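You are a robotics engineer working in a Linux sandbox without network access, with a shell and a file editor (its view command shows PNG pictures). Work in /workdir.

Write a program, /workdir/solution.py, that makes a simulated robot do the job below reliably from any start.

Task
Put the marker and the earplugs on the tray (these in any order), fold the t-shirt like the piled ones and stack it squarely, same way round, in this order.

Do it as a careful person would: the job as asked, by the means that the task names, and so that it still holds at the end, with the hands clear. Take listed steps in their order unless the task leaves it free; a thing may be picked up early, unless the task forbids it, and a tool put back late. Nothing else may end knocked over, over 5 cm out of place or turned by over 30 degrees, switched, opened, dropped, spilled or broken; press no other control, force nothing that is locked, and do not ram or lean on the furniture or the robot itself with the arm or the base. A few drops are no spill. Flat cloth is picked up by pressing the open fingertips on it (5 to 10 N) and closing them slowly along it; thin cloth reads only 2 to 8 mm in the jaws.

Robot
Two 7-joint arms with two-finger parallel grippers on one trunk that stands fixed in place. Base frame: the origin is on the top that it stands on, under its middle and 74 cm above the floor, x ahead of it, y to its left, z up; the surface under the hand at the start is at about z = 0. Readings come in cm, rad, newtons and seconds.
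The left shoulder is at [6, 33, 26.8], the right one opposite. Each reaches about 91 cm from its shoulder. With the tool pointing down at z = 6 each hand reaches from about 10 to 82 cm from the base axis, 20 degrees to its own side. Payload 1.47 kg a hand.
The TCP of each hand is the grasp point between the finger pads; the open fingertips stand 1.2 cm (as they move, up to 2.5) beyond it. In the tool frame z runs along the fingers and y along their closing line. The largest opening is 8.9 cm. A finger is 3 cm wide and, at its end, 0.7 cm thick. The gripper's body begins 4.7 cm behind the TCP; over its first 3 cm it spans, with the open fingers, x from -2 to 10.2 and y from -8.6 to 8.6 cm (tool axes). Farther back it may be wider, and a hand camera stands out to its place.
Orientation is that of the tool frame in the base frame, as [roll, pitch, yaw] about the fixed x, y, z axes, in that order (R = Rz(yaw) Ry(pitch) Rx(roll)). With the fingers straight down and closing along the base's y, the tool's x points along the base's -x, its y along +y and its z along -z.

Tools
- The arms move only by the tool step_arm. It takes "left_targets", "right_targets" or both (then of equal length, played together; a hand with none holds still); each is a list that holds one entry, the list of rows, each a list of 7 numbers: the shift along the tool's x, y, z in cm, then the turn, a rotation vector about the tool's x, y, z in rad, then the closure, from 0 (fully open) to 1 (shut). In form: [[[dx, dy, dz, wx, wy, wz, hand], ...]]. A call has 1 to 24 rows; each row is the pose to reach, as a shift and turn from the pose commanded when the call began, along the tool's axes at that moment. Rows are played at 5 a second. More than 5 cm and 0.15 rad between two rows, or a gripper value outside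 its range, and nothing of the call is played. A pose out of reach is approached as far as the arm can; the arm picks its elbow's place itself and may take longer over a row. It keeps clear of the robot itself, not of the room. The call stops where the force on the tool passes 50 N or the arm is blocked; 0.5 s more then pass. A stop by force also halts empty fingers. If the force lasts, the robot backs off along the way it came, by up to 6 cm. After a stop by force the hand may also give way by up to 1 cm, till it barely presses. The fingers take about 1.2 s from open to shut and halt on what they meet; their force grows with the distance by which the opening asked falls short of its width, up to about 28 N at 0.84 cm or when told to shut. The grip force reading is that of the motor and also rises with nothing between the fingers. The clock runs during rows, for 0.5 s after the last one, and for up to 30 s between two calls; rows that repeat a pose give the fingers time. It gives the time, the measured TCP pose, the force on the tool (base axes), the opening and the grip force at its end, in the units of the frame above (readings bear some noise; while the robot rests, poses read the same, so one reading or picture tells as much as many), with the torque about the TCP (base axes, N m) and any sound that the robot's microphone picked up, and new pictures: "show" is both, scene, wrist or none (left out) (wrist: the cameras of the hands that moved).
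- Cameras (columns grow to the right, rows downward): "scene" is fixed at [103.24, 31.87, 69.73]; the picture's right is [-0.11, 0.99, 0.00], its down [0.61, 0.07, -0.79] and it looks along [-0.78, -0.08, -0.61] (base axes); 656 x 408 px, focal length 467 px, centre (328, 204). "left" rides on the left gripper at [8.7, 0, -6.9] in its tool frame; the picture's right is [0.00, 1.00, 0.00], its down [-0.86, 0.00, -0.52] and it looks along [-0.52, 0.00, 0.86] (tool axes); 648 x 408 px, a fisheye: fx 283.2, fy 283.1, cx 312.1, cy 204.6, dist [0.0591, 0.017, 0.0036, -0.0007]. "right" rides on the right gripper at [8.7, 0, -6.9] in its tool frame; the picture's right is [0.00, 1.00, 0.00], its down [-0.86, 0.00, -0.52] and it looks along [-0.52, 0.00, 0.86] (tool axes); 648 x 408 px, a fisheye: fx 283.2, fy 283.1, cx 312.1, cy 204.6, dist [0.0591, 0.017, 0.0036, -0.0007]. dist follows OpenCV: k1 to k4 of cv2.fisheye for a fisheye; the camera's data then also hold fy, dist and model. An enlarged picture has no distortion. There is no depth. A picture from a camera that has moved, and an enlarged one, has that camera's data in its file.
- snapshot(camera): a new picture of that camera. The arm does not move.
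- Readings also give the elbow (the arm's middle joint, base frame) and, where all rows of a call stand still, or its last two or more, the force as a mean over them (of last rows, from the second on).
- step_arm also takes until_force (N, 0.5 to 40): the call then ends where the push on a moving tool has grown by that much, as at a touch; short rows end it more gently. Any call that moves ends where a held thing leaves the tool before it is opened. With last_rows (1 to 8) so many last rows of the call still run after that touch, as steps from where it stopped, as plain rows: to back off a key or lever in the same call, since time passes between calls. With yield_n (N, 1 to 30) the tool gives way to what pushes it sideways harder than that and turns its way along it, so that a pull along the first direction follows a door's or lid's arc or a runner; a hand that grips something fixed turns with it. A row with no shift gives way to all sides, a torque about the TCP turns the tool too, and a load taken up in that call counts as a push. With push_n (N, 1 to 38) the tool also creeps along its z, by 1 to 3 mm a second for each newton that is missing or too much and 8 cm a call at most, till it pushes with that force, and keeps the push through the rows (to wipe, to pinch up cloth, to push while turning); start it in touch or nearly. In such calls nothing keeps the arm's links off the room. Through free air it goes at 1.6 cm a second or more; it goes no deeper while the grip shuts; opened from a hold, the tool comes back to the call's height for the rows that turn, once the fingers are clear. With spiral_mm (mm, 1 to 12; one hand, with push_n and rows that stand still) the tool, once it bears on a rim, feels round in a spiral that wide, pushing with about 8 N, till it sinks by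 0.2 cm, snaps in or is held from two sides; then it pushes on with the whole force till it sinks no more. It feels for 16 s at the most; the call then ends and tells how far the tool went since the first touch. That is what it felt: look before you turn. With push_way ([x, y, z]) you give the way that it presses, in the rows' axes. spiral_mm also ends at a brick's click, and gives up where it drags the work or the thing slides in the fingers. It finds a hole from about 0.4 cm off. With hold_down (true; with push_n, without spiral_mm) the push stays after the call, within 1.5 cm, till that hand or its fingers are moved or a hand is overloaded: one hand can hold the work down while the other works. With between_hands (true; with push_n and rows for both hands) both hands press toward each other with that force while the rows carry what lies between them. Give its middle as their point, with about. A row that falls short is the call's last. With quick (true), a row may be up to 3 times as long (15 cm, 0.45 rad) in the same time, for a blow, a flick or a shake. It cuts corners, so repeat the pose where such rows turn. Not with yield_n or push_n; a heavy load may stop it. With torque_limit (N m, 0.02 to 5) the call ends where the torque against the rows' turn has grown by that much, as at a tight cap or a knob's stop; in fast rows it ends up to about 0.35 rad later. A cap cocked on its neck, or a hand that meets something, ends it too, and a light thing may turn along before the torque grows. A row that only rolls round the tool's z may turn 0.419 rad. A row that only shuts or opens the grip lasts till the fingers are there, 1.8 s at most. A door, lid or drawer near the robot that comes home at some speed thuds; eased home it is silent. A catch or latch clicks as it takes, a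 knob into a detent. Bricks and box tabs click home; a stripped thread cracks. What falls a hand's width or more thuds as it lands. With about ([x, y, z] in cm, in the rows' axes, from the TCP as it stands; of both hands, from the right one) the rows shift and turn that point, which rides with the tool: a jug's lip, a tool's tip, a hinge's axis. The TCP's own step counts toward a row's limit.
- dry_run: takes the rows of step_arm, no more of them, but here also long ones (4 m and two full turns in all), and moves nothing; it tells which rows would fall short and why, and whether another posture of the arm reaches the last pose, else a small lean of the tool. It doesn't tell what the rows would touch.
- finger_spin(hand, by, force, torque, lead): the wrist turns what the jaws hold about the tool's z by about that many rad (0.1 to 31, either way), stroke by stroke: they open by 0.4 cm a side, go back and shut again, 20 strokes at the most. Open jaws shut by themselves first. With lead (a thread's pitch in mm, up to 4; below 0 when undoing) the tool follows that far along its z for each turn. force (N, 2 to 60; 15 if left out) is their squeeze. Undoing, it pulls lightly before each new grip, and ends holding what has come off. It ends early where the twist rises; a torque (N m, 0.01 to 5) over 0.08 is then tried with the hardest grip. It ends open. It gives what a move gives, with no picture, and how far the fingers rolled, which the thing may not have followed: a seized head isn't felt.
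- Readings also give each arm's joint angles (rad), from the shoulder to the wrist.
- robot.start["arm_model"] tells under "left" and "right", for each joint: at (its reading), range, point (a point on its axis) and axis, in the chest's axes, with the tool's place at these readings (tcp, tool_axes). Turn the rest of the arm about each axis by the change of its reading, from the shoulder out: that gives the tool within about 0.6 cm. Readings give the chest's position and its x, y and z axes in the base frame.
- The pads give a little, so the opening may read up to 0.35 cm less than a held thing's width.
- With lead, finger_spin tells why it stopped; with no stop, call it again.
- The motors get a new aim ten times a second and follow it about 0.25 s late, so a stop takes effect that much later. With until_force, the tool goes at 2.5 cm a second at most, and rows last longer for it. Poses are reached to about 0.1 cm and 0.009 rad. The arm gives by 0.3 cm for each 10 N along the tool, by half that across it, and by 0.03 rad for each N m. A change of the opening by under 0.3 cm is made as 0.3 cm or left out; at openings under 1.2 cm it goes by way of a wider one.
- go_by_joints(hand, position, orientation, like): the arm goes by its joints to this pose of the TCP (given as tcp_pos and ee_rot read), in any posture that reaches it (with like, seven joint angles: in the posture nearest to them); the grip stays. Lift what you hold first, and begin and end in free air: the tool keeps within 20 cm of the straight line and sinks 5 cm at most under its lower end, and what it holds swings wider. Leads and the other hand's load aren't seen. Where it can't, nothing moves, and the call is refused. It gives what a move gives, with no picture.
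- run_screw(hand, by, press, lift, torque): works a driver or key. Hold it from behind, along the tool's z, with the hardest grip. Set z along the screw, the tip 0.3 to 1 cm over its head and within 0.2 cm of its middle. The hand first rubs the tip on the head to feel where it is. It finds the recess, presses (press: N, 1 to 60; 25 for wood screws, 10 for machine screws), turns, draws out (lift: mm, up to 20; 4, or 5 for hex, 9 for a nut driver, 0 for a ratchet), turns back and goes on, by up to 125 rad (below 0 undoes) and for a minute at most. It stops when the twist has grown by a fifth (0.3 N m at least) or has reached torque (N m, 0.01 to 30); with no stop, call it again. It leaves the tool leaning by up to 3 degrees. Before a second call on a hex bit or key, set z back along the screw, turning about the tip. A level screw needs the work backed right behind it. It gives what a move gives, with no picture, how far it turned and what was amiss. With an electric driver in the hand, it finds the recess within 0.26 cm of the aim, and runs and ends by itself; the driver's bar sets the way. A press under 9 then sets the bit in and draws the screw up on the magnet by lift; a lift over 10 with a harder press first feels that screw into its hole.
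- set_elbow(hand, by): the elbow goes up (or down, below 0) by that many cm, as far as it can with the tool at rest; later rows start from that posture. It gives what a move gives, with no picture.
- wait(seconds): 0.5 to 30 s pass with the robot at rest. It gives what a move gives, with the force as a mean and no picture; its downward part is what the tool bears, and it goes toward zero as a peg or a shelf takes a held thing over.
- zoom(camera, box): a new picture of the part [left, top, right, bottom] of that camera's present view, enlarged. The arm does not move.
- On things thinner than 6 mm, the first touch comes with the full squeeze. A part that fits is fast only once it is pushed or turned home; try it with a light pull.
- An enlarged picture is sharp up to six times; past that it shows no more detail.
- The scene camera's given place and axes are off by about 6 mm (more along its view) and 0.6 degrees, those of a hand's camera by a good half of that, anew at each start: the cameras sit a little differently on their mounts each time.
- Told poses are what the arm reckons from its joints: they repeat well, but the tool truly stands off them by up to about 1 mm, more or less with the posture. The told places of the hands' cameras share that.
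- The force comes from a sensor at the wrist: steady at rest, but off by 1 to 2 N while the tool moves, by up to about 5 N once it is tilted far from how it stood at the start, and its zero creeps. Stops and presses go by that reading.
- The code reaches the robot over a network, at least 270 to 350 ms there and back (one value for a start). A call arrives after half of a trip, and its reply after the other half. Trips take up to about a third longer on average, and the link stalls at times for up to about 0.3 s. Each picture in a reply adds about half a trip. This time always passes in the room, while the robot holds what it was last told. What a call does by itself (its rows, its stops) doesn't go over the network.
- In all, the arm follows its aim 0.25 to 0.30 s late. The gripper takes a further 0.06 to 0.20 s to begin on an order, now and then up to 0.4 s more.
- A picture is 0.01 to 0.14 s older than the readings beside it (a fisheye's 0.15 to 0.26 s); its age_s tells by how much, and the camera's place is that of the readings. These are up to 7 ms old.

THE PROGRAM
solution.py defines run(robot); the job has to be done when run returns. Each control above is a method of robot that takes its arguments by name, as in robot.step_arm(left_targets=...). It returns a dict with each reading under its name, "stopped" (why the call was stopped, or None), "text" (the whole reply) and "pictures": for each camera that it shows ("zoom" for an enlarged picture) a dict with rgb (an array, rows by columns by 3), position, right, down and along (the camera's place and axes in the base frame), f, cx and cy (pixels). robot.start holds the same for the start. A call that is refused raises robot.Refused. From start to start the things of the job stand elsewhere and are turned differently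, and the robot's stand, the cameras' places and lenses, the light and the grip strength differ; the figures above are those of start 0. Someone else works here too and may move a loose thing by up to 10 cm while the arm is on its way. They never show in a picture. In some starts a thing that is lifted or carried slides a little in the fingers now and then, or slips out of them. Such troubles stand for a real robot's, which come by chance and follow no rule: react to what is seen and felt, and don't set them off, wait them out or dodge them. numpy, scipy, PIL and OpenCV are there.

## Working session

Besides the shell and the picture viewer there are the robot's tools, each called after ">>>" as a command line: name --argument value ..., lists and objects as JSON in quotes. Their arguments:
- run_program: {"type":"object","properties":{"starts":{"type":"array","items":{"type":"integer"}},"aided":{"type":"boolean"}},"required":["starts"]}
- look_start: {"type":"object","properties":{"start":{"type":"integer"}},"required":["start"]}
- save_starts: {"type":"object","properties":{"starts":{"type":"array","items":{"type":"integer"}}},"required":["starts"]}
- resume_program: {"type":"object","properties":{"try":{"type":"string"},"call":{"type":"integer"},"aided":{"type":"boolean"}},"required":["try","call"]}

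Start 0 reads:
t: 0.0
left_tcp_pos: [40.65, 47.57, 36.76]
left_ee_rot: [3.141, 0.0, 3.14]
left_ft_force: [0.0, 0.0, 0.0]
left_torque: [0.0, 0.0, 0.0]
left_gripper_width: 8.89
left_grasp_force: 0.1
left_joint angles: [-0.682, -0.349, 0.229, 1.979, 0.077, 1.501, 2.667]
left_elbow: [2.7, 28.8, 56.1]
right_tcp_pos: [31.78, 3.97, 37.45]
right_ee_rot: [-3.141, 0.0, 3.142]
right_ft_force: [0.0, 0.0, 0.0]
right_torque: [0.0, 0.0, 0.0]
right_gripper_width: 8.89
right_grasp_force: 0.1
right_joint angles: [0.885, -0.084, 0.073, 1.714, 0.007, 1.51, -2.185]
right_elbow: [7.5, -30.59, 56.4]
chest position: [-0.0, -0.01, 26.8]
chest axes: [[1.0, -0.0002, 0.0], [0.0002, 1.0, 0.0], [0.0, 0.0, 1.0]]
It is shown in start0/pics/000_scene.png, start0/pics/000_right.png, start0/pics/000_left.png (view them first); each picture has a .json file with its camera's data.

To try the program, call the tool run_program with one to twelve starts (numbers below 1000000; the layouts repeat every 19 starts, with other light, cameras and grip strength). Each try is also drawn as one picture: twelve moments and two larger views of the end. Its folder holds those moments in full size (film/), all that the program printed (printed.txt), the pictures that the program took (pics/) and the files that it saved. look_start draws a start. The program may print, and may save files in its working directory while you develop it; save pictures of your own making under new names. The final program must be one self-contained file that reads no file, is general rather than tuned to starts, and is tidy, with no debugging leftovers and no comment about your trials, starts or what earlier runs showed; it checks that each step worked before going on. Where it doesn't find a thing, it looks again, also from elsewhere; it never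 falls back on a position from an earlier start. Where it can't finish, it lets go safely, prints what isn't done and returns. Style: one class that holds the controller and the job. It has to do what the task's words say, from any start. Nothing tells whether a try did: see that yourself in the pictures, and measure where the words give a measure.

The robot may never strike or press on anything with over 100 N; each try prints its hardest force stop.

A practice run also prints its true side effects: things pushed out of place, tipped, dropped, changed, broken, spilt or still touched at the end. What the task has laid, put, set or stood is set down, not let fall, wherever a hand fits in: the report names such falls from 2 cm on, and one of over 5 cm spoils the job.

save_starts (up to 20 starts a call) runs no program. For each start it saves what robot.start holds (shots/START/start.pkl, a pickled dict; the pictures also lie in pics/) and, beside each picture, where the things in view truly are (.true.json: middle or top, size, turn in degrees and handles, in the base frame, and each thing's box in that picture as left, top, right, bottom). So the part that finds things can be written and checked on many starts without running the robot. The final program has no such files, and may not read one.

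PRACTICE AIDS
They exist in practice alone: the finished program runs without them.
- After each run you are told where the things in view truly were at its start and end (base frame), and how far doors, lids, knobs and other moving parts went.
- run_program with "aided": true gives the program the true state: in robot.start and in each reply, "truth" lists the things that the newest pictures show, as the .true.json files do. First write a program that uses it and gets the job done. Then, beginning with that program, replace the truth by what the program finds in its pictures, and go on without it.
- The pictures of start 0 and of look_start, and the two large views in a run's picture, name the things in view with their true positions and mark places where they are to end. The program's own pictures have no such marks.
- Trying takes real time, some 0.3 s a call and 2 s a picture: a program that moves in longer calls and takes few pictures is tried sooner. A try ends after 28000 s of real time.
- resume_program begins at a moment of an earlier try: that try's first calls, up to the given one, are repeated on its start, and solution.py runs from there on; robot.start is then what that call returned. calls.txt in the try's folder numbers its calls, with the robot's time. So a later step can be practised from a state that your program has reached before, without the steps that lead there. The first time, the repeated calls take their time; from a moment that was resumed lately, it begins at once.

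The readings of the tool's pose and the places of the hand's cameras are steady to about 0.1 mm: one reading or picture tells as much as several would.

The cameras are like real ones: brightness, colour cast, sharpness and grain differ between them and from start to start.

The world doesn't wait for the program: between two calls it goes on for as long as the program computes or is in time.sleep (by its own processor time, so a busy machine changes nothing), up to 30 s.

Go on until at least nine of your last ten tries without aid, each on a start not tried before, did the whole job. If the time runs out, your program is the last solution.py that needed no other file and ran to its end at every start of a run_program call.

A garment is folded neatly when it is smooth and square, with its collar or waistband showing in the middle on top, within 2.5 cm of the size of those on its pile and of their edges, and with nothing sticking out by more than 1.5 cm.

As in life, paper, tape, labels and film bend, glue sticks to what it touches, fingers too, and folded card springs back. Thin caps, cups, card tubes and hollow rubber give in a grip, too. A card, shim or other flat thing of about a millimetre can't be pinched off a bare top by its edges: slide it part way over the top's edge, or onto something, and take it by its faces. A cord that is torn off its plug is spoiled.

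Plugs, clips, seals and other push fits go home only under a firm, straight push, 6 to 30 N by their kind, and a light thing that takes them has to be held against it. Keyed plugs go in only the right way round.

```bash
cd /workdir && ls -laR . | head -50 && cat start0/pics/*.json && nproc && free -g && python3 -c "import cv2, numpy, scipy; print(cv2.__version__, numpy.__version__, scipy.__version__)"
```

```text
.:
total 16
drwxr-xr-x  4 agent agent 4096 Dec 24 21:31 .
drwxr-xr-x 22 root  root  4096 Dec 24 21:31 ..
drwxr-xr-x  2 agent agent 4096 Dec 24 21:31 pics
drwxr-xr-x  3 agent agent 4096 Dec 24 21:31 start0

./pics:
total 8
drwxr-xr-x 2 agent agent 4096 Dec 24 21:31 .
drwxr-xr-x 4 agent agent 4096 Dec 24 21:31 ..

./start0:
total 12
drwxr-xr-x 3 agent agent 4096 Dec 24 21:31 .
drwxr-xr-x 4 agent agent 4096 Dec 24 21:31 ..
drwxr-xr-x 2 agent agent 4096 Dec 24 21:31 pics

./start0/pics:
total 1036
drwxr-xr-x 2 agent agent   4096 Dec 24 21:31 .
drwxr-xr-x 3 agent agent   4096 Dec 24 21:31 ..
-rw-r--r-- 1 agent agent    268 Jan  1  1970 000_left.json
-rw-r--r-- 1 agent agent 330293 Jan  1  1970 000_left.png
-rw-r--r-- 1 agent agent    259 Jan  1  1970 000_right.json
-rw-r--r-- 1 agent agent 375495 Jan  1  1970 000_right.png
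-rw-r--r-- 1 agent agent    193 Jan  1  1970 000_scene.json
-rw-r--r-- 1 agent agent 330212 Jan  1  1970 000_scene.png
{"position": [31.95, 47.59, 43.78], "right": [0.0011, 1.0, -0.0004], "down": [0.8564, -0.0007, 0.5162], "along": [0.5162, -0.001, -0.8564], "f": 283.2, "cx": 312.1, "cy": 204.6, "fy": 283.1, "dist": [0.0591, 0.017, 0.0036, -0.0007], "model": "fisheye", "age_s": 0.236}{"position": [23.12, 4.09, 44.33], "right": [-0.0001, 1.0, 0.0], "down": [0.8565, -0.0, 0.516], "along": [0.516, 0.0001, -0.8565], "f": 283.2, "cx": 312.1, "cy": 204.6, "fy": 283.1, "dist": [0.0591, 0.017, 0.0036, -0.0007], "model": "fisheye", "age_s": 0.249}{"position": [103.24, 31.87, 69.73], "right": [-0.1058, 0.9944, 0.0], "down": [0.6111, 0.065, -0.7889], "along": [-0.7844, -0.0834, -0.6146], "f": 466.8, "cx": 328.0, "cy": 204.0, "age_s": 0.1}2
               total        used        free      shared  buff/cache   available
Mem:               3           0           3           0           0           3
Swap:              0           0           0
4.12.0 2.3.5 1.16.1
```

View /workdir/start0/pics/000_scene.png

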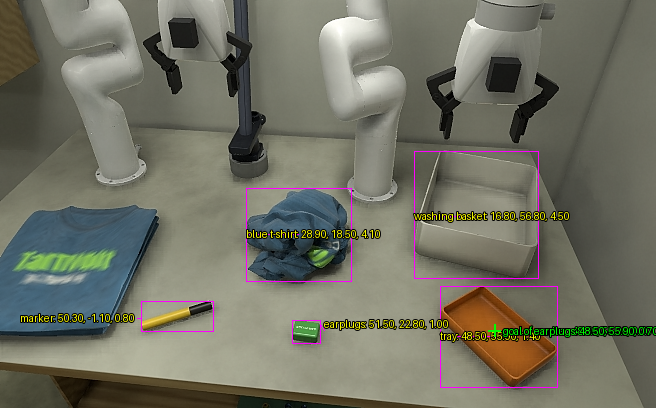

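View /workdir/start0/pics/000_right.png

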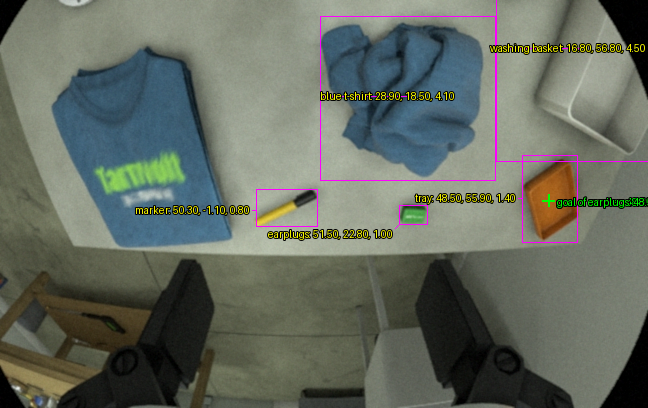

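View /workdir/start0/pics/000_left.png

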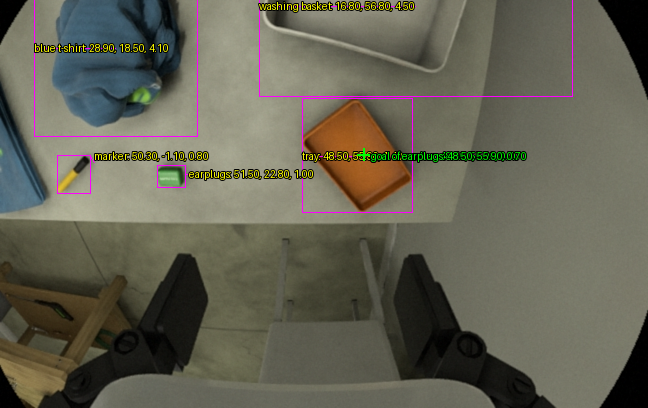

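>>> save_starts --starts '[0,1,2,3,4,5,6,7,8,9,10,11,12,13,14,15,16,17,18]'

```text
shots/0: start.pkl, pics/000_scene.true.json, pics/000_right.true.json, pics/000_left.true.json
shots/1: start.pkl, pics/000_scene.true.json, pics/000_right.true.json, pics/000_left.true.json
shots/2: start.pkl, pics/000_scene.true.json, pics/000_right.true.json, pics/000_left.true.json
shots/3: start.pkl, pics/000_scene.true.json, pics/000_right.true.json, pics/000_left.true.json
shots/4: start.pkl, pics/000_scene.true.json, pics/000_right.true.json, pics/000_left.true.json
shots/5: start.pkl, pics/000_scene.true.json, pics/000_right.true.json, pics/000_left.true.json
shots/6: start.pkl, pics/000_scene.true.json, pics/000_right.true.json, pics/000_left.true.json
shots/7: start.pkl, pics/000_scene.true.json, pics/000_right.true.json, pics/000_left.true.json
shots/8: start.pkl, pics/000_scene.true.json, pics/000_right.true.json, pics/000_left.true.json
shots/9: start.pkl, pics/000_scene.true.json, pics/000_right.true.json, pics/000_left.true.json
shots/10: start.pkl, pics/000_scene.true.json, pics/000_right.true.json, pics/000_left.true.json
shots/11: start.pkl, pics/000_scene.true.json, pics/000_right.true.json, pics/000_left.true.json
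shots/12: start.pkl, pics/000_scene.true.json, pics/000_right.true.json, pics/000_left.true.json
shots/13: start.pkl, pics/000_scene.true.json, pics/000_right.true.json, pics/000_left.true.json
shots/14: start.pkl, pics/000_scene.true.json, pics/000_right.true.json, pics/000_left.true.json
shots/15: start.pkl, pics/000_scene.true.json, pics/000_right.true.json, pics/000_left.true.json
shots/16: start.pkl, pics/000_scene.true.json, pics/000_right.true.json, pics/000_left.true.json
shots/17: start.pkl, pics/000_scene.true.json, pics/000_right.true.json, pics/000_left.true.json
shots/18: start.pkl, pics/000_scene.true.json, pics/000_right.true.json, pics/000_left.true.json
```

```bash
cd /workdir && ls shots/0 shots/0/pics && cat shots/0/pics/*.true.json && python3 -c "
import pickle
s=pickle.load(open('shots/0/start.pkl','rb'))
for k,v in s.items():
    if k=='pictures':
        for c,p in v.items(): print(c,{a:(b if a!='rgb' else b.shape) for a,b in p.items()})
    else: print(k,repr(v))
"
mkdir -p tools view
cat > tools/mont.py <<'E'
import sys, cv2, numpy as np
def mont(ims, cols, out=None, labels=None, scale=1):
    h=max(i.shape[0] for i in ims); w=max(i.shape[1] for i in ims)
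    rows=(len(ims)+cols-1)//cols
    M=np.zeros((rows*h,cols*w,3),np.uint8)
    for k,i in enumerate(ims):
        if i.ndim==2: i=cv2.cvtColor(i,cv2.COLOR_GRAY2BGR)
        i=i.copy()
        if labels: cv2.putText(i,str(labels[k]),(5,22),0,0.7,(0,0,255),2)
        M[k//cols*h:k//cols*h+i.shape[0],k%cols*w:k%cols*w+i.shape[1]]=i
    if scale!=1: M=cv2.resize(M,None,fx=scale,fy=scale,interpolation=cv2.INTER_AREA if scale<1 else cv2.INTER_CUBIC)
    if out: cv2.imwrite(out,M)
    return M
if __name__=='__main__':
    out=sys.argv[1]; cols=int(sys.argv[2]); scale=float(sys.argv[3]); fs=sys.argv[4:]
    mont([cv2.imread(f) for f in fs],cols,out,[f.split('/')[-1][:-4] for f in fs],scale)
E
python3 -c "
import sys; sys.path.insert(0,'tools')
from mont import *
import pickle
for c in ['scene','right','left']:
  for n,r in enumerate([range(0,9),range(9,19)]):
    ims=[pickle.load(open(f'shots/{i}/start.pkl','rb'))['pictures'][c]['rgb'][:,:,::-1] for i in r]
    mont(ims,3,f'view/{c}{n}.png',list(r))
"
```

```text
shots/0:
pics
start.pkl

shots/0/pics:
000_left.json
000_left.png
000_left.true.json
000_right.json
000_right.png
000_right.true.json
000_scene.json
000_scene.png
000_scene.true.json
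{"time_s": 0.0, "things": [{"name": "marker", "centre": [50.3, -1.1, 0.8], "size": [12.4, 2.0, 1.7], "yaw": 120.0, "tilt": 34, "foot_top_z": [-0.5, 2.0], "box": [57, 155, 90, 193]}, {"name": "tray", "centre": [48.5, 55.9, 1.4], "size": [17.0, 11.0, 2.8], "yaw": -141.0, "tilt": 0, "foot_top_z": [0.0, 2.8], "box": [302, 98, 412, 212]}, {"name": "earplugs", "centre": [51.5, 22.8, 1.0], "size": [4.5, 3.2, 2.0], "yaw": -93.0, "tilt": 0, "foot_top_z": [0.0, 2.0], "box": [157, 165, 185, 187]}, {"name": "blue t-shirt", "centre": [28.9, 18.5, 4.1], "corners": [[39.2, 11.4, 0.9], [35.4, 27.0, 5.8], [18.8, 24.9, 0.8], [21.4, 5.5, 0.9]], "top_z": 13.1, "own_corners": [[19.4, 17.2, 0.9], [29.7, 20.7, 0.1], [20.3, 7.8, 0.8], [21.3, 24.9, 0.1]], "lies_open": 0.12, "neck": [39.5, 15.0, 0.4], "box": [34, -37, 197, 136]}, {"name": "washing basket", "centre": [16.8, 56.8, 4.5], "size": [30.0, 23.0, 9.0], "yaw": 167.0, "tilt": 0, "foot_top_z": [0.0, 9.0], "box": [259, -151, 572, 96]}]}{"time_s": 0.0, "things": [{"name": "marker", "centre": [50.3, -1.1, 0.8], "size": [12.4, 2.0, 1.7], "yaw": 120.0, "tilt": 34, "foot_top_z": [-0.5, 2.0], "box": [256, 189, 317, 226]}, {"name": "tray", "centre": [48.5, 55.9, 1.4], "size": [17.0, 11.0, 2.8], "yaw": -141.0, "tilt": 0, "foot_top_z": [0.0, 2.8], "box": [522, 155, 577, 242]}, {"name": "earplugs", "centre": [51.5, 22.8, 1.0], "size": [4.5, 3.2, 2.0], "yaw": -93.0, "tilt": 0, "foot_top_z": [0.0, 2.0], "box": [399, 205, 427, 224]}, {"name": "blue t-shirt", "centre": [28.9, 18.5, 4.1], "corners": [[39.2, 11.4, 0.9], [35.4, 27.0, 5.8], [18.8, 24.9, 0.8], [21.4, 5.5, 0.9]], "top_z": 13.1, "own_corners": [[19.4, 17.2, 0.9], [29.7, 20.7, 0.1], [20.3, 7.8, 0.8], [21.3, 24.9, 0.1]], "lies_open": 0.12, "neck": [39.5, 15.0, 0.4], "box": [320, 16, 495, 180]}, {"name":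 "washing basket", "centre": [16.8, 56.8, 4.5], "size": [30.0, 23.0, 9.0], "yaw": 167.0, "tilt": 0, "foot_top_z": [0.0, 9.0], "box": [496, -59, 667, 161]}]}{"time_s": 0.0, "things": [{"name": "marker", "centre": [50.3, -1.1, 0.8], "size": [12.4, 2.0, 1.7], "yaw": 120.0, "tilt": 34, "foot_top_z": [-0.5, 2.0], "box": [141, 301, 213, 331]}, {"name": "tray", "centre": [48.5, 55.9, 1.4], "size": [17.0, 11.0, 2.8], "yaw": -141.0, "tilt": 0, "foot_top_z": [0.0, 2.8], "box": [440, 286, 557, 387]}, {"name": "earplugs", "centre": [51.5, 22.8, 1.0], "size": [4.5, 3.2, 2.0], "yaw": -93.0, "tilt": 0, "foot_top_z": [0.0, 2.0], "box": [292, 320, 320, 343]}, {"name": "blue t-shirt", "centre": [28.9, 18.5, 4.1], "corners": [[39.2, 11.4, 0.9], [35.4, 27.0, 5.8], [18.8, 24.9, 0.8], [21.4, 5.5, 0.9]], "top_z": 13.1, "own_corners": [[19.4, 17.2, 0.9], [29.7, 20.7, 0.1], [20.3, 7.8, 0.8], [21.3, 24.9, 0.1]], "lies_open": 0.12, "neck": [39.5, 15.0, 0.4], "box": [246, 188, 351, 281]}, {"name": "washing basket", "centre": [16.8, 56.8, 4.5], "size": [30.0, 23.0, 9.0], "yaw": 167.0, "tilt": 0, "foot_top_z": [0.0, 9.0], "box": [414, 151, 538, 278]}]}stopped None
text 't: 0.0\nleft_tcp_pos: [40.65, 47.57, 36.76]\nleft_ee_rot: [3.141, 0.0, 3.14]\nleft_ft_force: [0.0, 0.0, 0.0]\nleft_torque: [0.0, 0.0, 0.0]\nleft_gripper_width: 8.89\nleft_grasp_force: 0.1\nleft_joint angles: [-0.682, -0.349, 0.229, 1.979, 0.077, 1.501, 2.667]\nleft_elbow: [2.7, 28.8, 56.1]\nright_tcp_pos: [31.78, 3.97, 37.45]\nright_ee_rot: [-3.141, 0.0, 3.142]\nright_ft_force: [0.0, 0.0, 0.0]\nright_torque: [0.0, 0.0, 0.0]\nright_gripper_width: 8.89\nright_grasp_force: 0.1\nright_joint angles: [0.885, -0.084, 0.073, 1.714, 0.007, 1.51, -2.185]\nright_elbow: [7.5, -30.59, 56.4]\nchest position: [-0.0, -0.01, 26.8]\nchest axes: [[1.0,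 -0.0002, 0.0], [0.0002, 1.0, 0.0], [0.0, 0.0, 1.0]]'
t 0.0
left_tcp_pos [40.65, 47.57, 36.76]
left_ee_rot [3.141, 0.0, 3.14]
left_ft_force [0.0, 0.0, 0.0]
left_torque [0.0, 0.0, 0.0]
left_gripper_width 8.89
left_grasp_force 0.1
left_joint angles [-0.682, -0.349, 0.229, 1.979, 0.077, 1.501, 2.667]
left_elbow [2.7, 28.8, 56.1]
right_tcp_pos [31.78, 3.97, 37.45]
right_ee_rot [-3.141, 0.0, 3.142]
right_ft_force [0.0, 0.0, 0.0]
right_torque [0.0, 0.0, 0.0]
right_gripper_width 8.89
right_grasp_force 0.1
right_joint angles [0.885, -0.084, 0.073, 1.714, 0.007, 1.51, -2.185]
right_elbow [7.5, -30.59, 56.4]
chest position [-0.0, -0.01, 26.8]
chest axes [[1.0, -0.0002, 0.0], [0.0002, 1.0, 0.0], [0.0, 0.0, 1.0]]
scene {'position': array([103.24,  31.87,  69.73]), 'right': array([-0.1058,  0.9944,  0.    ]), 'down': array([ 0.6111,  0.065 , -0.7889]), 'along': array([-0.7844, -0.0834, -0.6146]), 'f': 466.8, 'cx': 328.0, 'cy': 204.0, 'age_s': 0.1, 'rgb': (408, 656, 3)}
right {'position': array([23.12,  4.09, 44.33]), 'right': array([-1.e-04,  1.e+00,  0.e+00]), 'down': array([ 0.8565, -0.    ,  0.516 ]), 'along': array([ 5.160e-01,  1.000e-04, -8.565e-01]), 'f': 283.2, 'cx': 312.1, 'cy': 204.6, 'fy': 283.1, 'dist': array([ 0.0591,  0.017 ,  0.0036, -0.0007]), 'model': 'fisheye', 'age_s': 0.249, 'rgb': (408, 648, 3)}
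left {'position': array([31.95, 47.59, 43.78]), 'right': array([ 1.1e-03,  1.0e+00, -4.0e-04]), 'down': array([ 8.564e-01, -7.000e-04,  5.162e-01]), 'along': array([ 0.5162, -0.001 , -0.8564]), 'f': 283.2, 'cx': 312.1, 'cy': 204.6, 'fy': 283.1, 'dist': array([ 0.0591,  0.017 ,  0.0036, -0.0007]), 'model': 'fisheye', 'age_s': 0.236, 'rgb': (408, 648, 3)}
arm_model {'left': {'at': [-0.68295, -0.34819, 0.22794, 1.97973, 0.07749, 1.50151, 2.66721], 'range': [[-3.05433, 3.05433], [-2.02458, 2.05949], [-3.05433, 3.05433], [-0.05236, 3.15905], [-3.05433, 3.05433], [-1.65806, 3.10669], [-3.05433, 3.05433]], 'point': [[6.0, 33.0, 0.0], [6.0, 33.0, 0.0], [-1.76, 26.69, 27.54], [2.72, 28.8, 29.29], [33.88, 44.1, 34.64], [33.88, 44.1, 34.64], [40.64, 47.56, 24.94]], 'axis': [[0.0, 0.0, -1.0], [-0.6311, 0.7757, 0.0], [0.2647, 0.2154, -0.94], [-0.45, 0.8897, 0.0771], [-0.8878, -0.455, 0.0688], [-0.4561, 0.8899, 0.0], [-0.0004, -0.0002, 1.0]], 'slides': [False, False, False, False, False, False, False], 'tcp': [40.65, 47.57, 9.97], 'tool_axes': [[-1.0, 0.0008, -0.0004], [0.0008, 1.0, 0.0002], [0.0004, 0.0002, -1.0]]}, 'right': {'at': [0.88436, -0.08308, 0.07278, 1.71374, 0.00628, 1.51006, -2.18498], 'range': [[-3.05433, 3.05433], [-2.02458, 2.05949], [-3.05433, 3.05433], [-0.05236, 3.15905], [-3.05433, 3.05433], [-1.65806, 3.10669], [-3.05433, 3.05433]], 'point': [[6.0, -33.0, 0.0], [6.0, -33.0, 0.0], [4.46, -34.88, 29.2], [7.47, -30.6, 29.64], [27.4, -2.25, 35.32], [27.4, -2.25, 35.32], [31.78, 3.96, 25.62]], 'axis': [[0.0, 0.0, 1.0], [-0.7735, 0.6337, 0.0], [-0.0526, -0.0642, 0.9966], [-0.8175, 0.576, -0.006], [0.5752, 0.8158, -0.06], [-0.8173, 0.5763, 0.0003], [0.0001, 0.0007, -1.0]], 'slides': [False, False, False, False, False, False, False], 'tcp': [31.78, 3.97, 10.64], 'tool_axes':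 [[-1.0, 0.0, -0.0001], [0.0, 1.0, 0.0007], [0.0001, 0.0007, -1.0]]}}
```

View /workdir/view/scene0.png

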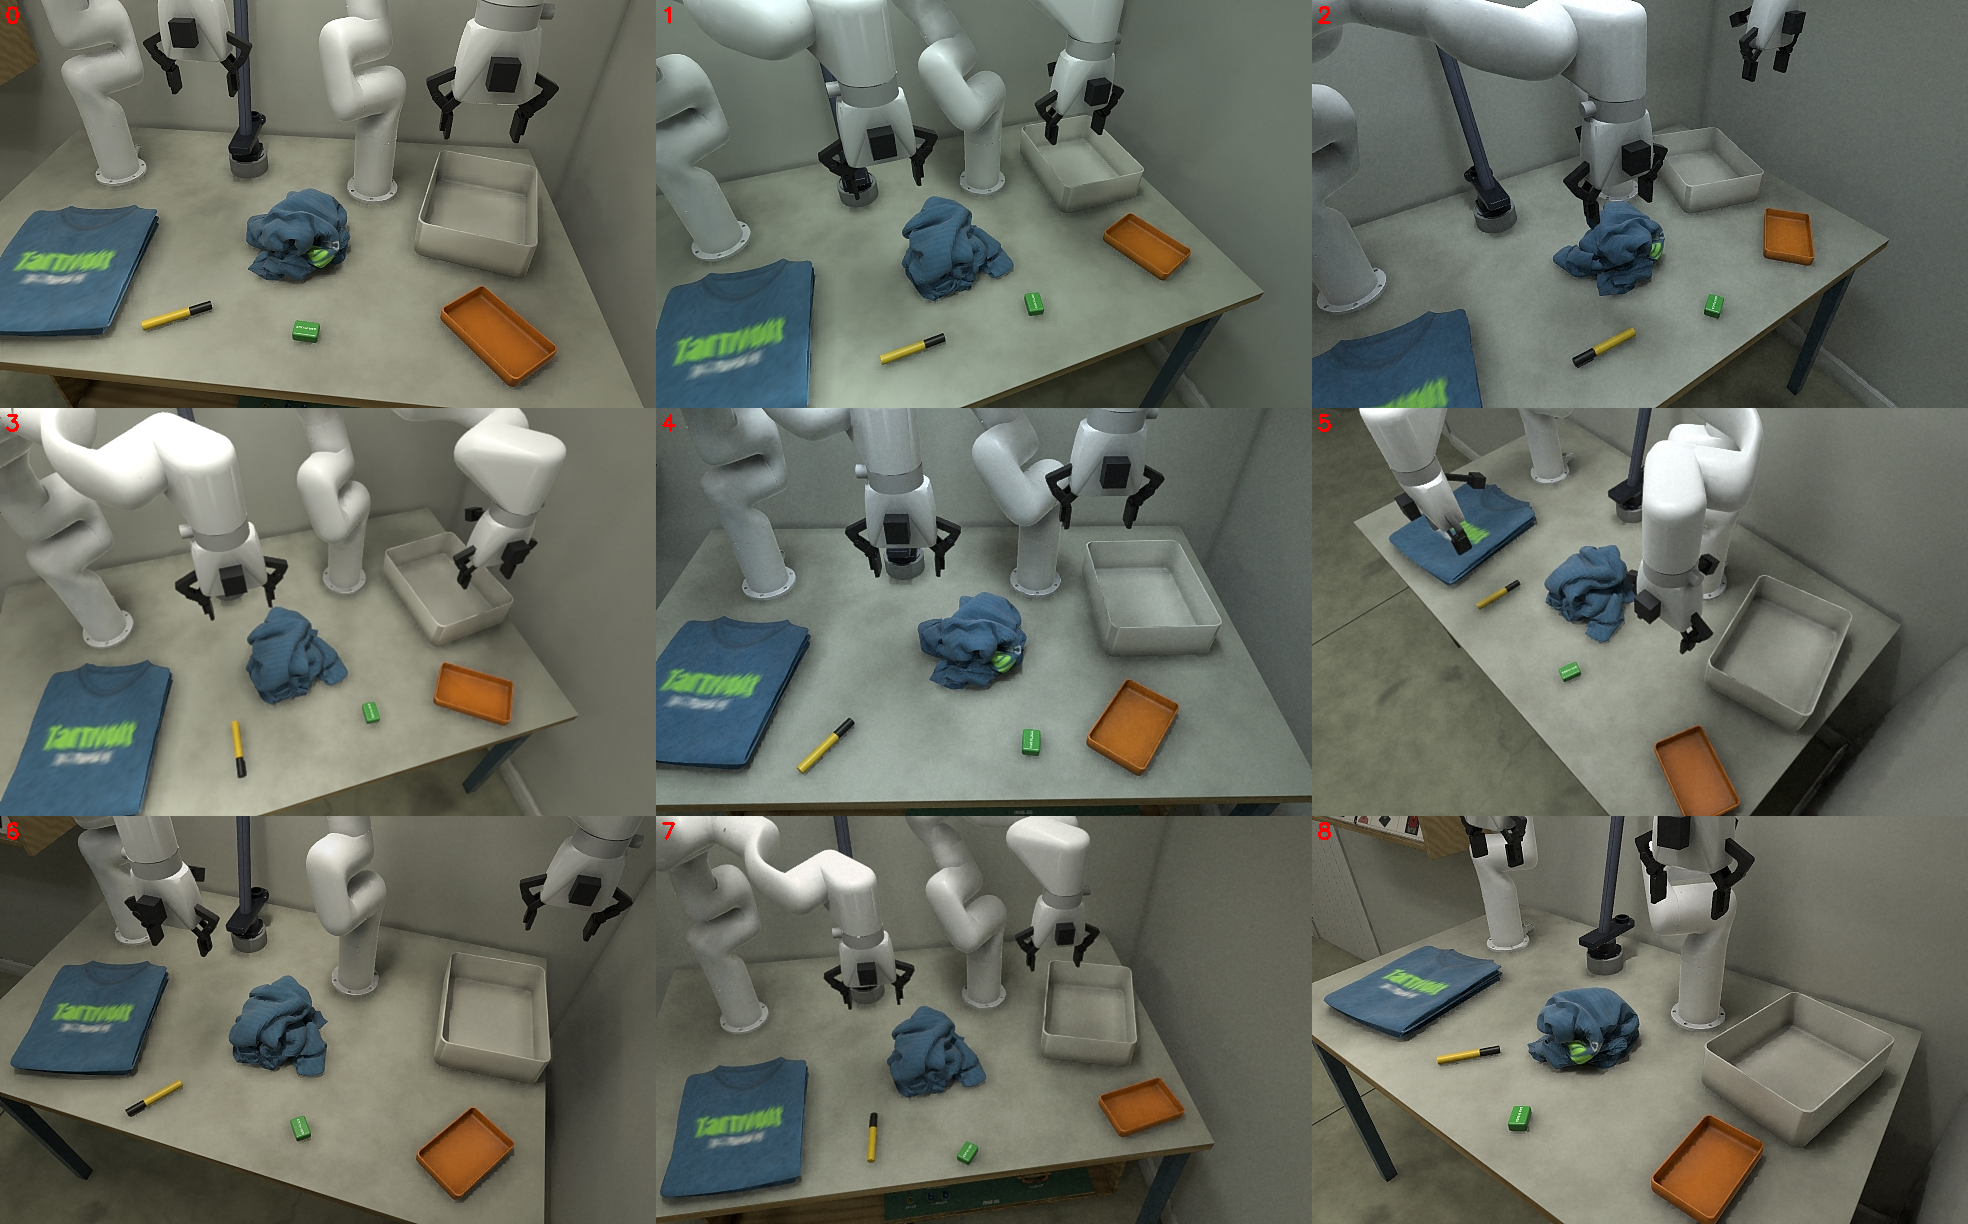

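View /workdir/view/scene1.png

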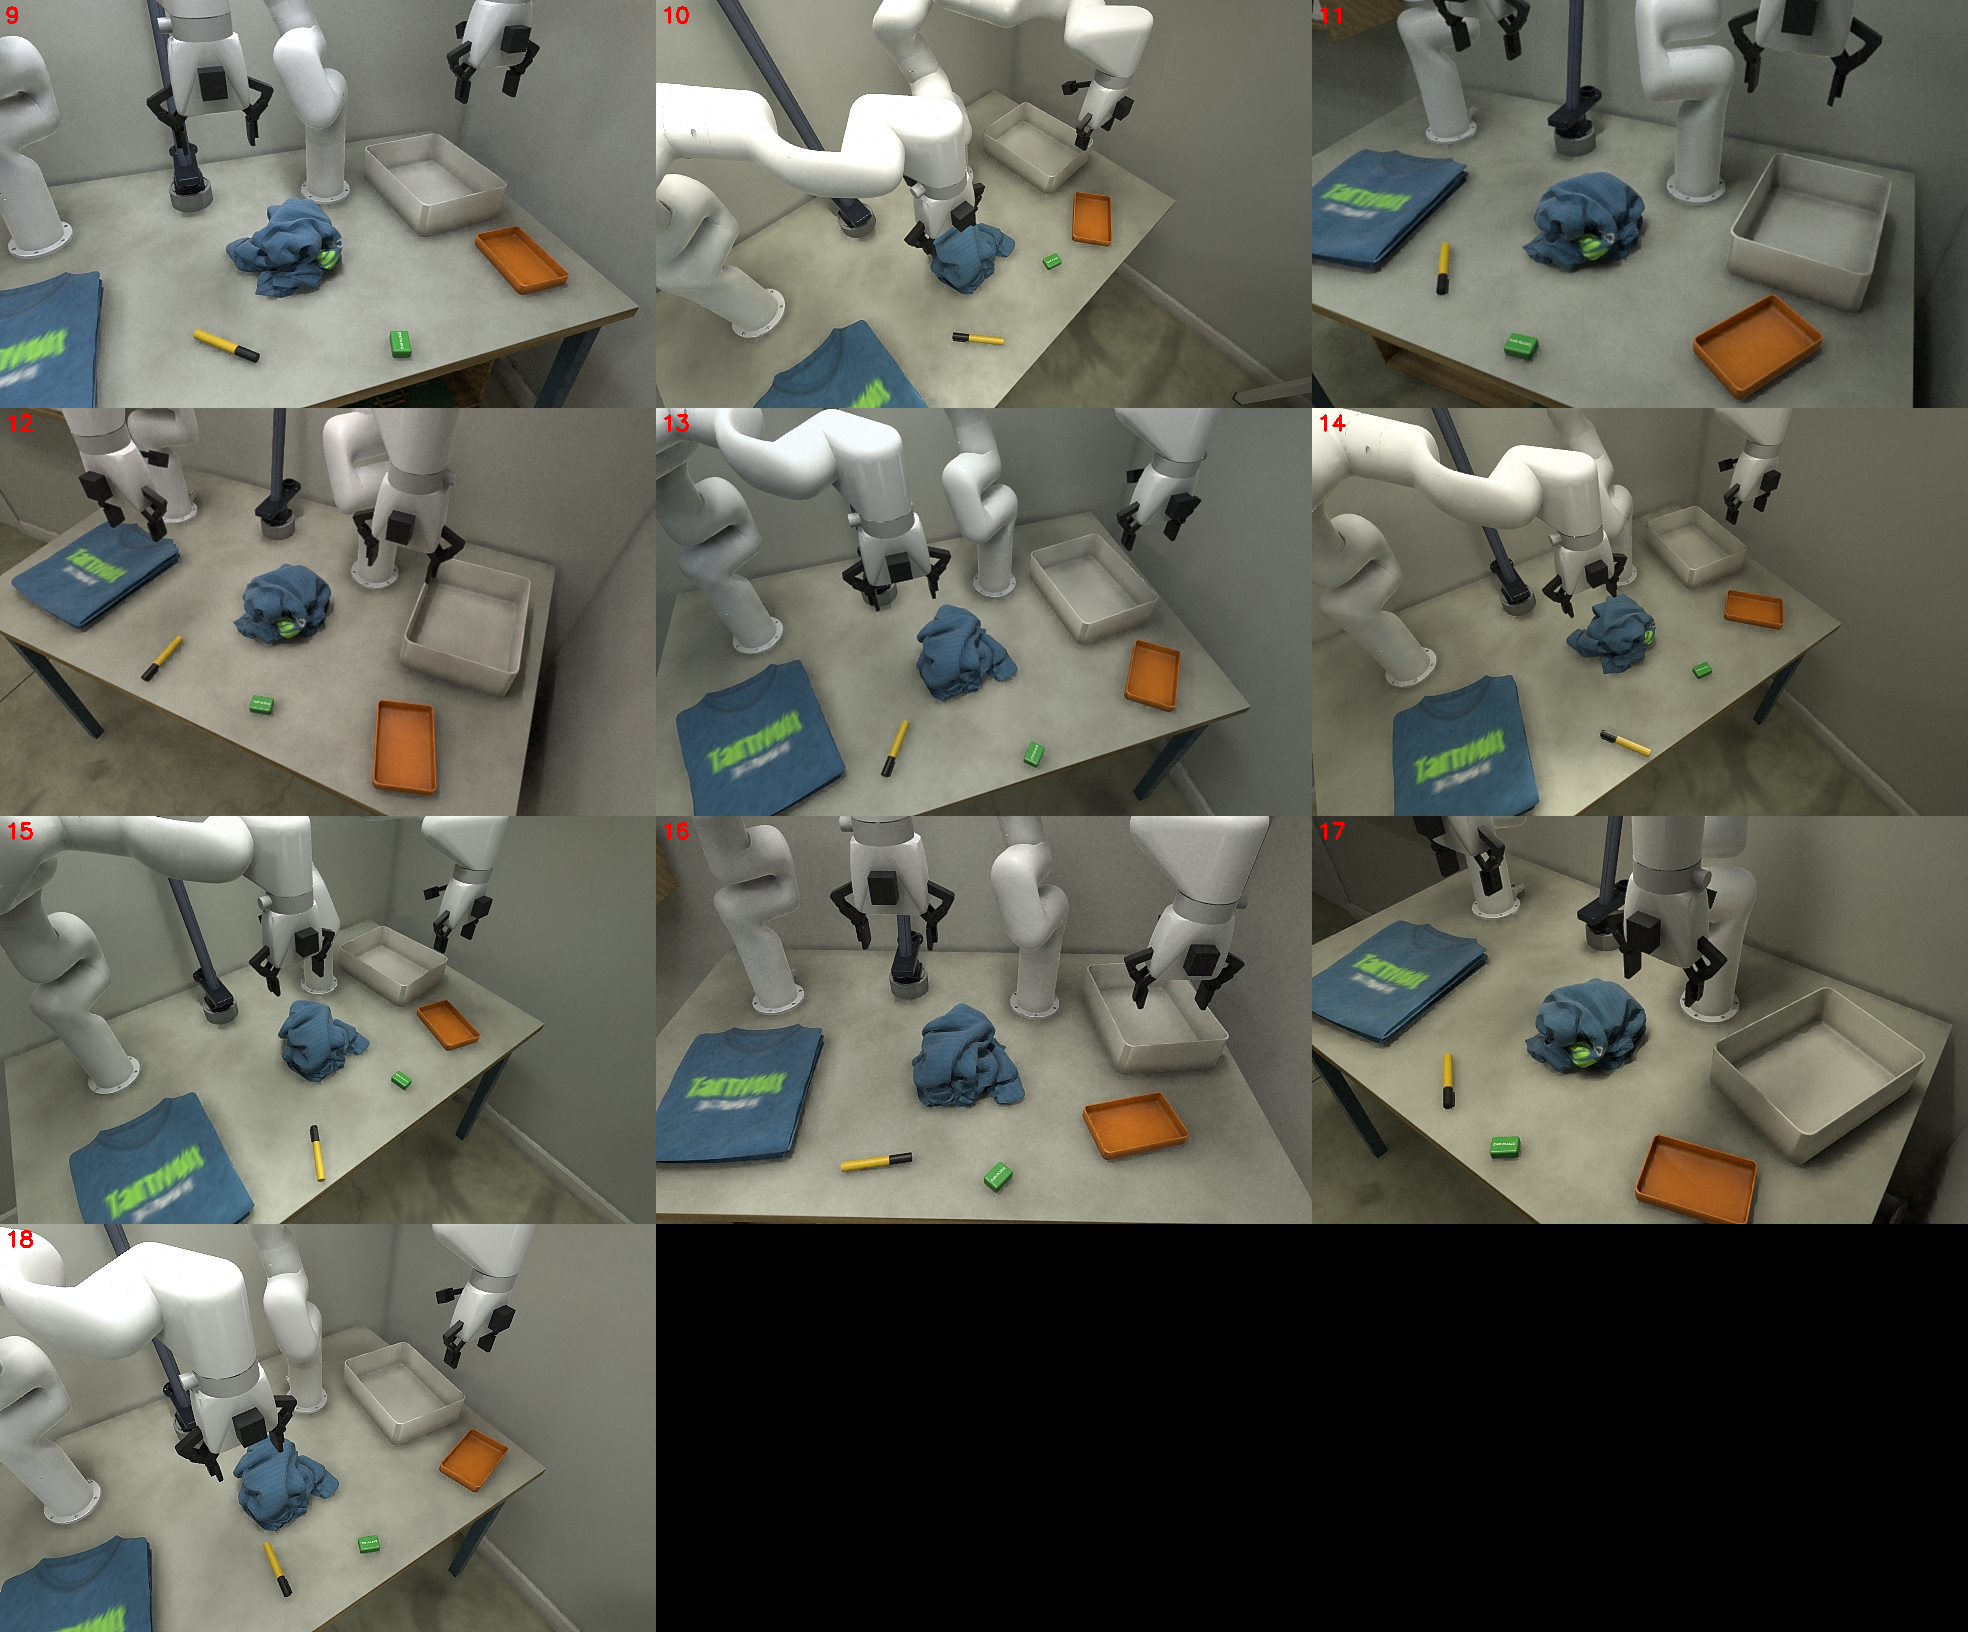

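```bash
cd /workdir && python3 -c "
import json,pickle,numpy as np
for i in range(19):
    T={}
    for c in ['scene','left','right']:
        for t in json.load(open(f'shots/{i}/pics/000_{c}.true.json'))['things']: T[t['name']]=t
    s=pickle.load(open(f'shots/{i}/start.pkl','rb'))
    print(i,'L',s['left_tcp_pos'],'R',s['right_tcp_pos'],'cam',s['scene']['position'],round(s['scene']['f']))
    print('   ',' '.join(f\"{n[:4]} {t['centre']} {t.get('yaw')}\" for n,t in T.items() if 'shirt' not in n))
    t=T['blue t-shirt']; print('   ',t['centre'],t['own_corners'],t['neck'],t['lies_open'])
print([ (n,t.get('size')) for n,t in T.items()])
"; which mujoco; pip list 2>/dev/null; which gcc g++ cc clang
```

```text
Traceback (most recent call last):
  File "<string>", line 8, in <module>
    print(i,'L',s['left_tcp_pos'],'R',s['right_tcp_pos'],'cam',s['scene']['position'],round(s['scene']['f']))
                                                               ~^^^^^^^^^
KeyError: 'scene'
which: no mujoco in (/usr/local/sbin:/usr/local/bin:/usr/sbin:/usr/bin:/sbin:/bin)
which: no gcc in (/usr/local/sbin:/usr/local/bin:/usr/sbin:/usr/bin:/sbin:/bin)
which: no g++ in (/usr/local/sbin:/usr/local/bin:/usr/sbin:/usr/bin:/sbin:/bin)
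which: no cc in (/usr/local/sbin:/usr/local/bin:/usr/sbin:/usr/bin:/sbin:/bin)
which: no clang in (/usr/local/sbin:/usr/local/bin:/usr/sbin:/usr/bin:/sbin:/bin)
```

```bash
cd /workdir && python3 -c "
import json,pickle,numpy as np
for i in range(19):
    T={}
    for c in ['scene','left','right']:
        for t in json.load(open(f'shots/{i}/pics/000_{c}.true.json'))['things']: T[t['name']]=t
    s=pickle.load(open(f'shots/{i}/start.pkl','rb')); sc=s['pictures']['scene']
    print(i,'L',s['left_tcp_pos'],'R',s['right_tcp_pos'],'cam',sc['position'],round(sc['f']))
    print('   ',' '.join(f\"{n[:4]} {t['centre']} {t.get('yaw')}\" for n,t in T.items() if 'shirt' not in n))
    t=T['blue t-shirt']; print('   ',t['centre'],t['own_corners'],t['neck'],t['lies_open'])
print([ (n,t.get('size')) for n,t in T.items()])
"; python3 --version; python3 -c "import pkgutil; print([m.name for m in pkgutil.iter_modules() if 'site-packages' in str(m.module_finder)])"
```

```text
0 L [40.65, 47.57, 36.76] R [31.78, 3.97, 37.45] cam [103.24  31.87  69.73] 467
    mark [50.3, -1.1, 0.8] 120.0 tray [48.5, 55.9, 1.4] -141.0 earp [51.5, 22.8, 1.0] -93.0 wash [16.8, 56.8, 4.5] 167.0
    [28.9, 18.5, 4.1] [[19.4, 17.2, 0.9], [29.7, 20.7, 0.1], [20.3, 7.8, 0.8], [21.3, 24.9, 0.1]] [39.5, 15.0, 0.4] 0.12
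1 L [35.52, 39.89, 32.5] R [38.94, 4.26, 32.91] cam [9.171e+01 5.000e-02 7.498e+01] 424
    mark [49.2, 2.7, 0.8] 92.0 tray [43.0, 60.0, 1.4] -160.0 earp [48.4, 28.4, 1.0] 168.0 wash [11.5, 59.3, 4.5] 178.0
    [30.1, 15.5, 4.1] [[39.6, 16.8, 0.9], [29.3, 13.3, 0.1], [38.7, 26.2, 0.8], [37.7, 9.0, 0.1]] [19.5, 19.0, 0.4] 0.12
2 L [34.59, 52.33, 38.94] R [45.45, 8.84, 29.21] cam [ 88.78 -18.94  66.72] 409
    mark [48.6, 2.9, 0.8] -93.0 tray [47.8, 55.6, 1.4] 130.0 earp [53.2, 25.8, 1.0] -56.0 wash [15.2, 56.9, 4.5] 163.0
    [28.9, 18.5, 4.1] [[19.4, 17.2, 0.9], [29.7, 20.7, 0.1], [20.3, 7.8, 0.8], [21.3, 24.9, 0.1]] [39.5, 15.0, 0.4] 0.12
3 L [39.58, 50.42, 29.9] R [39.1, 2.57, 36.66] cam [85.35  3.68 88.68] 412
    mark [48.2, -4.8, 0.8] -2.0 tray [51.0, 50.3, 1.4] -126.0 earp [48.7, 25.5, 1.0] -4.0 wash [20.1, 57.1, 4.5] -174.0
    [30.1, 10.5, 4.1] [[39.6, 11.8, 0.9], [29.3, 8.3, 0.1], [38.7, 21.2, 0.8], [37.7, 4.0, 0.1]] [19.5, 14.0, 0.4] 0.12
4 L [35.18, 37.36, 37.23] R [38.42, 7.6, 30.64] cam [99.91 18.02 78.81] 492
    mark [52.1, -8.9, 0.8] 145.0 tray [49.1, 47.2, 1.4] -38.0 earp [52.3, 28.1, 1.0] 173.0 wash [16.3, 56.8, 4.5] -179.0
    [28.9, 18.5, 4.1] [[19.4, 17.2, 0.9], [29.7, 20.7, 0.1], [20.3, 7.8, 0.8], [21.3, 24.9, 0.1]] [39.5, 15.0, 0.4] 0.12
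5 L [38.71, 48.75, 30.41] R [52.26, 1.8, 28.44] cam [69.41 74.69 91.4 ] 436
    mark [47.2, -1.8, 0.8] 177.0 tray [45.5, 64.7, 1.4] 68.0 earp [48.5, 29.2, 1.0] -18.0 wash [11.7, 59.9, 4.5] -167.0
    [30.1, 15.5, 4.1] [[39.6, 16.8, 0.9], [29.3, 13.3, 0.1], [38.7, 26.2, 0.8], [37.7, 9.0, 0.1]] [19.5, 19.0, 0.4] 0.12
6 L [18.65, 71.04, 37.07] R [38.41, 7.73, 33.25] cam [91.36 51.39 87.92] 461
    mark [54.1, 1.5, 0.8] -35.0 tray [46.7, 66.3, 1.4] 146.0 earp [51.5, 33.7, 1.0] -142.0 wash [11.6, 67.7, 4.5] -177.0
    [30.1, 20.5, 4.1] [[39.6, 21.8, 0.9], [29.3, 18.3, 0.1], [38.7, 31.2, 0.8], [37.7, 14.1, 0.1]] [19.5, 24.0, 0.4] 0.12
7 L [35.79, 42.96, 34.71] R [38.78, 5.4, 31.75] cam [123.19  13.81 106.7 ] 560
    mark [50.3, 0.9, 0.8] 176.0 tray [51.4, 63.2, 1.4] 102.0 earp [57.6, 21.5, 1.0] 142.0 wash [21.0, 58.7, 4.5] 163.0
    [30.1, 15.5, 4.1] [[39.6, 16.8, 0.9], [29.3, 13.3, 0.1], [38.7, 26.2, 0.8], [37.7, 9.0, 0.1]] [19.5, 19.0, 0.4] 0.12
8 L [32.64, 43.74, 38.95] R [31.89, 2.98, 38.29] cam [85.99 74.76 62.02] 465
    mark [46.9, 2.0, 0.8] 143.0 tray [42.6, 56.2, 1.4] -2.0 earp [52.9, 24.1, 1.0] 34.0 wash [13.6, 58.7, 4.5] 167.0
    [28.9, 18.5, 4.1] [[19.4, 17.2, 0.9], [29.7, 20.7, 0.1], [20.3, 7.8, 0.8], [21.3, 24.9, 0.1]] [39.5, 15.0, 0.4] 0.12
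9 L [37.16, 52.22, 35.92] R [38.72, 5.66, 34.48] cam [103.41   1.07  65.18] 466
    mark [47.9, 1.6, 0.8] 47.0 tray [45.1, 62.5, 1.4] 179.0 earp [57.1, 29.7, 1.0] 163.0 wash [15.9, 57.2, 4.5] -176.0
    [28.9, 18.5, 4.1] [[19.4, 17.2, 0.9], [29.7, 20.7, 0.1], [20.3, 7.8, 0.8], [21.3, 24.9, 0.1]] [39.5, 15.0, 0.4] 0.12
10 L [40.82, 49.35, 31.19] R [38.67, 5.88, 32.75] cam [ 68.02 -13.6   89.41] 351
    mark [49.5, 2.2, 0.8] -140.0 tray [48.0, 51.0, 1.4] -55.0 earp [48.8, 31.3, 1.0] 72.0 wash [17.9, 59.8, 4.5] -178.0
    [30.1, 15.5, 4.1] [[39.6, 16.8, 0.9], [29.3, 13.3, 0.1], [38.7, 26.2, 0.8], [37.7, 9.1, 0.1]] [19.5, 19.0, 0.4] 0.12
11 L [34.05, 52.34, 38.94] R [31.67, 4.94, 36.77] cam [96.32 58.86 65.61] 524
    mark [47.6, -0.8, 0.8] 36.0 tray [43.2, 54.8, 1.4] -34.0 earp [57.1, 21.8, 1.0] 97.0 wash [14.9, 58.1, 4.5] 176.0
    [28.9, 18.5, 4.1] [[19.4, 17.2, 0.9], [29.7, 20.7, 0.1], [20.3, 7.8, 0.8], [21.3, 24.9, 0.1]] [39.5, 15.0, 0.4] 0.12
12 L [36.38, 46.43, 32.03] R [46.27, 0.52, 31.83] cam [88.91 58.31 76.32] 427
    mark [52.9, 1.1, 0.8] 1.0 tray [49.9, 55.7, 1.4] 18.0 earp [53.8, 27.0, 1.0] -75.0 wash [16.7, 59.1, 4.5] -178.0
    [28.9, 18.5, 4.1] [[19.4, 17.2, 0.9], [29.7, 20.7, 0.1], [20.3, 7.8, 0.8], [21.3, 24.9, 0.1]] [39.5, 15.0, 0.4] 0.12
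13 L [36.84, 54.64, 35.23] R [38.7, 5.7, 36.06] cam [90.39  4.19 87.  ] 420
    mark [48.2, -3.0, 0.8] -31.0 tray [48.6, 59.2, 1.4] -38.0 earp [58.5, 24.6, 1.0] -44.0 wash [19.1, 56.3, 4.5] -174.0
    [30.1, 15.5, 4.1] [[39.6, 16.8, 0.9], [29.3, 13.3, 0.1], [38.7, 26.2, 0.8], [37.7, 9.1, 0.1]] [19.5, 19.0, 0.4] 0.12
14 L [35.49, 53.42, 32.91] R [38.43, 7.42, 31.22] cam [ 84.01 -11.91  82.52] 354
    mark [56.2, 3.0, 0.8] -147.0 tray [44.0, 58.0, 1.4] -139.0 earp [51.4, 30.7, 1.0] 81.0 wash [12.1, 60.3, 4.5] 175.0
    [28.9, 18.5, 4.1] [[19.4, 17.2, 0.9], [29.7, 20.7, 0.1], [20.3, 7.8, 0.8], [21.3, 24.9, 0.1]] [39.5, 15.0, 0.4] 0.12
15 L [43.43, 47.18, 30.61] R [38.71, 5.92, 34.84] cam [ 86.31 -21.34  76.29] 356
    mark [55.3, -2.1, 0.8] 153.0 tray [45.8, 51.5, 1.4] -15.0 earp [52.4, 26.5, 1.0] 9.0 wash [16.1, 56.5, 4.5] -175.0
    [30.1, 15.5, 4.1] [[39.6, 16.8, 0.9], [29.3, 13.3, 0.1], [38.7, 26.2, 0.8], [37.7, 9.1, 0.1]] [19.5, 19.0, 0.4] 0.12
16 L [41.07, 49.54, 29.9] R [38.41, 7.41, 38.32] cam [98.   21.32 73.76] 453
    mark [52.7, 1.6, 0.8] 101.0 tray [44.2, 49.4, 1.4] -76.0 earp [55.4, 23.3, 1.0] 138.0 wash [14.3, 58.8, 4.5] -173.0
    [30.1, 15.5, 4.1] [[39.6, 16.8, 0.9], [29.3, 13.3, 0.1], [38.7, 26.2, 0.8], [37.7, 9.0, 0.1]] [19.5, 19.0, 0.4] 0.12
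17 L [36.89, 40.4, 30.96] R [38.65, 6.32, 36.2] cam [81.38 69.42 75.04] 518
    mark [52.8, 5.0, 0.8] 51.0 tray [43.7, 52.7, 1.4] -72.0 earp [56.8, 24.1, 1.0] 129.0 wash [14.2, 58.7, 4.5] 159.0
    [28.9, 18.5, 4.1] [[19.4, 17.2, 0.9], [29.7, 20.7, 0.1], [20.3, 7.8, 0.8], [21.3, 24.9, 0.1]] [39.5, 15.0, 0.4] 0.12
18 L [43.66, 50.36, 34.16] R [46.3, 0.24, 37.75] cam [83.37 -9.91 83.64] 395
    mark [48.0, 0.4, 0.8] -6.0 tray [50.6, 57.1, 1.4] -75.0 earp [54.4, 20.0, 1.0] -114.0 wash [21.8, 55.9, 4.5] 174.0
    [30.1, 10.5, 4.1] [[39.6, 11.8, 0.9], [29.3, 8.3, 0.1], [38.7, 21.2, 0.8], [37.7, 4.0, 0.1]] [19.5, 14.0, 0.4] 0.12
[('marker', [12.4, 2.0, 1.7]), ('tray', [17.0, 11.0, 2.8]), ('earplugs', [4.5, 3.2, 2.0]), ('blue t-shirt', None), ('washing basket', [30.0, 23.0, 9.0])]
Python 3.13.15
['OpenGL', 'PIL', 'absl', 'etils', 'fsspec', 'glfw', 'importlib_resources', 'mujoco', 'numpy', 'scipy', 'typing_extensions', 'zipp']
```

```bash
cd /workdir && cat > tools/geo.py <<'E'
import numpy as np, cv2
def project(p, P):
    d=np.asarray(P,float)-np.asarray(p['position'])
    x=d@np.asarray(p['right']); y=d@np.asarray(p['down']); z=d@np.asarray(p['along'])
    if p.get('model')=='fisheye':
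        r=np.hypot(x,y)+1e-9; th=np.arctan2(r,z); k=p['dist']; t2=th*th
        td=th*(1+t2*(k[0]+t2*(k[1]+t2*(k[2]+t2*k[3]))))
        u=p['cx']+p['f']*td*x/r; v=p['cy']+p['fy']*td*y/r
        bad=th>1.25
    else:
        bad=z<1e-3; z=np.where(bad,1,z)
        u=p['cx']+p['f']*x/z; v=p['cy']+p['f']*y/z
    return np.stack([np.where(bad,-1e4,u),np.where(bad,-1e4,v)],-1)
def ortho(p,z=0,x0=-20,x1=75,y0=-65,y1=90,s=5):
    X,Y=np.meshgrid(np.arange(x0,x1,1/s),np.arange(y0,y1,1/s),indexing='ij')
    uv=project(p,np.stack([X,Y,np.full_like(X,z)],-1)).astype(np.float32)
    return cv2.remap(np.ascontiguousarray(p['rgb']),uv[...,0],uv[...,1],cv2.INTER_LINEAR)
def grid(im,x0=-20,y0=-65,s=5,step=10):
    im=np.ascontiguousarray(im); h,w=im.shape[:2]; o=im.copy()
    for x in range(int(np.ceil(x0/step))*step,int(x0+h/s),step):
        cv2.line(o,(0,int((x-x0)*s)),(w,int((x-x0)*s)),(0,255,255),1); cv2.putText(im,str(x),(0,int((x-x0)*s)),0,0.4,(0,0,255))
    for y in range(int(np.ceil(y0/step))*step,int(y0+w/s),step):
        cv2.line(o,(int((y-y0)*s),0),(int((y-y0)*s),h),(0,255,255),1); cv2.putText(im,str(y),(int((y-y0)*s),10),0,0.4,(0,0,255))
    return cv2.addWeighted(im,0.75,o,0.25,0)
E
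python3 -c "
import sys; sys.path.insert(0,'tools')
from mont import *; from geo import *
import pickle
ims=[];L=[]
for i in [0,3,6,7]:
  for c in ['scene','right']:
    p=pickle.load(open(f'shots/{i}/start.pkl','rb'))['pictures'][c]
    ims.append(grid(ortho(p)[:,:,::-1])); L.append(i)
mont(ims,2,'view/a.png',L)
"
```

```text
(no output)
```

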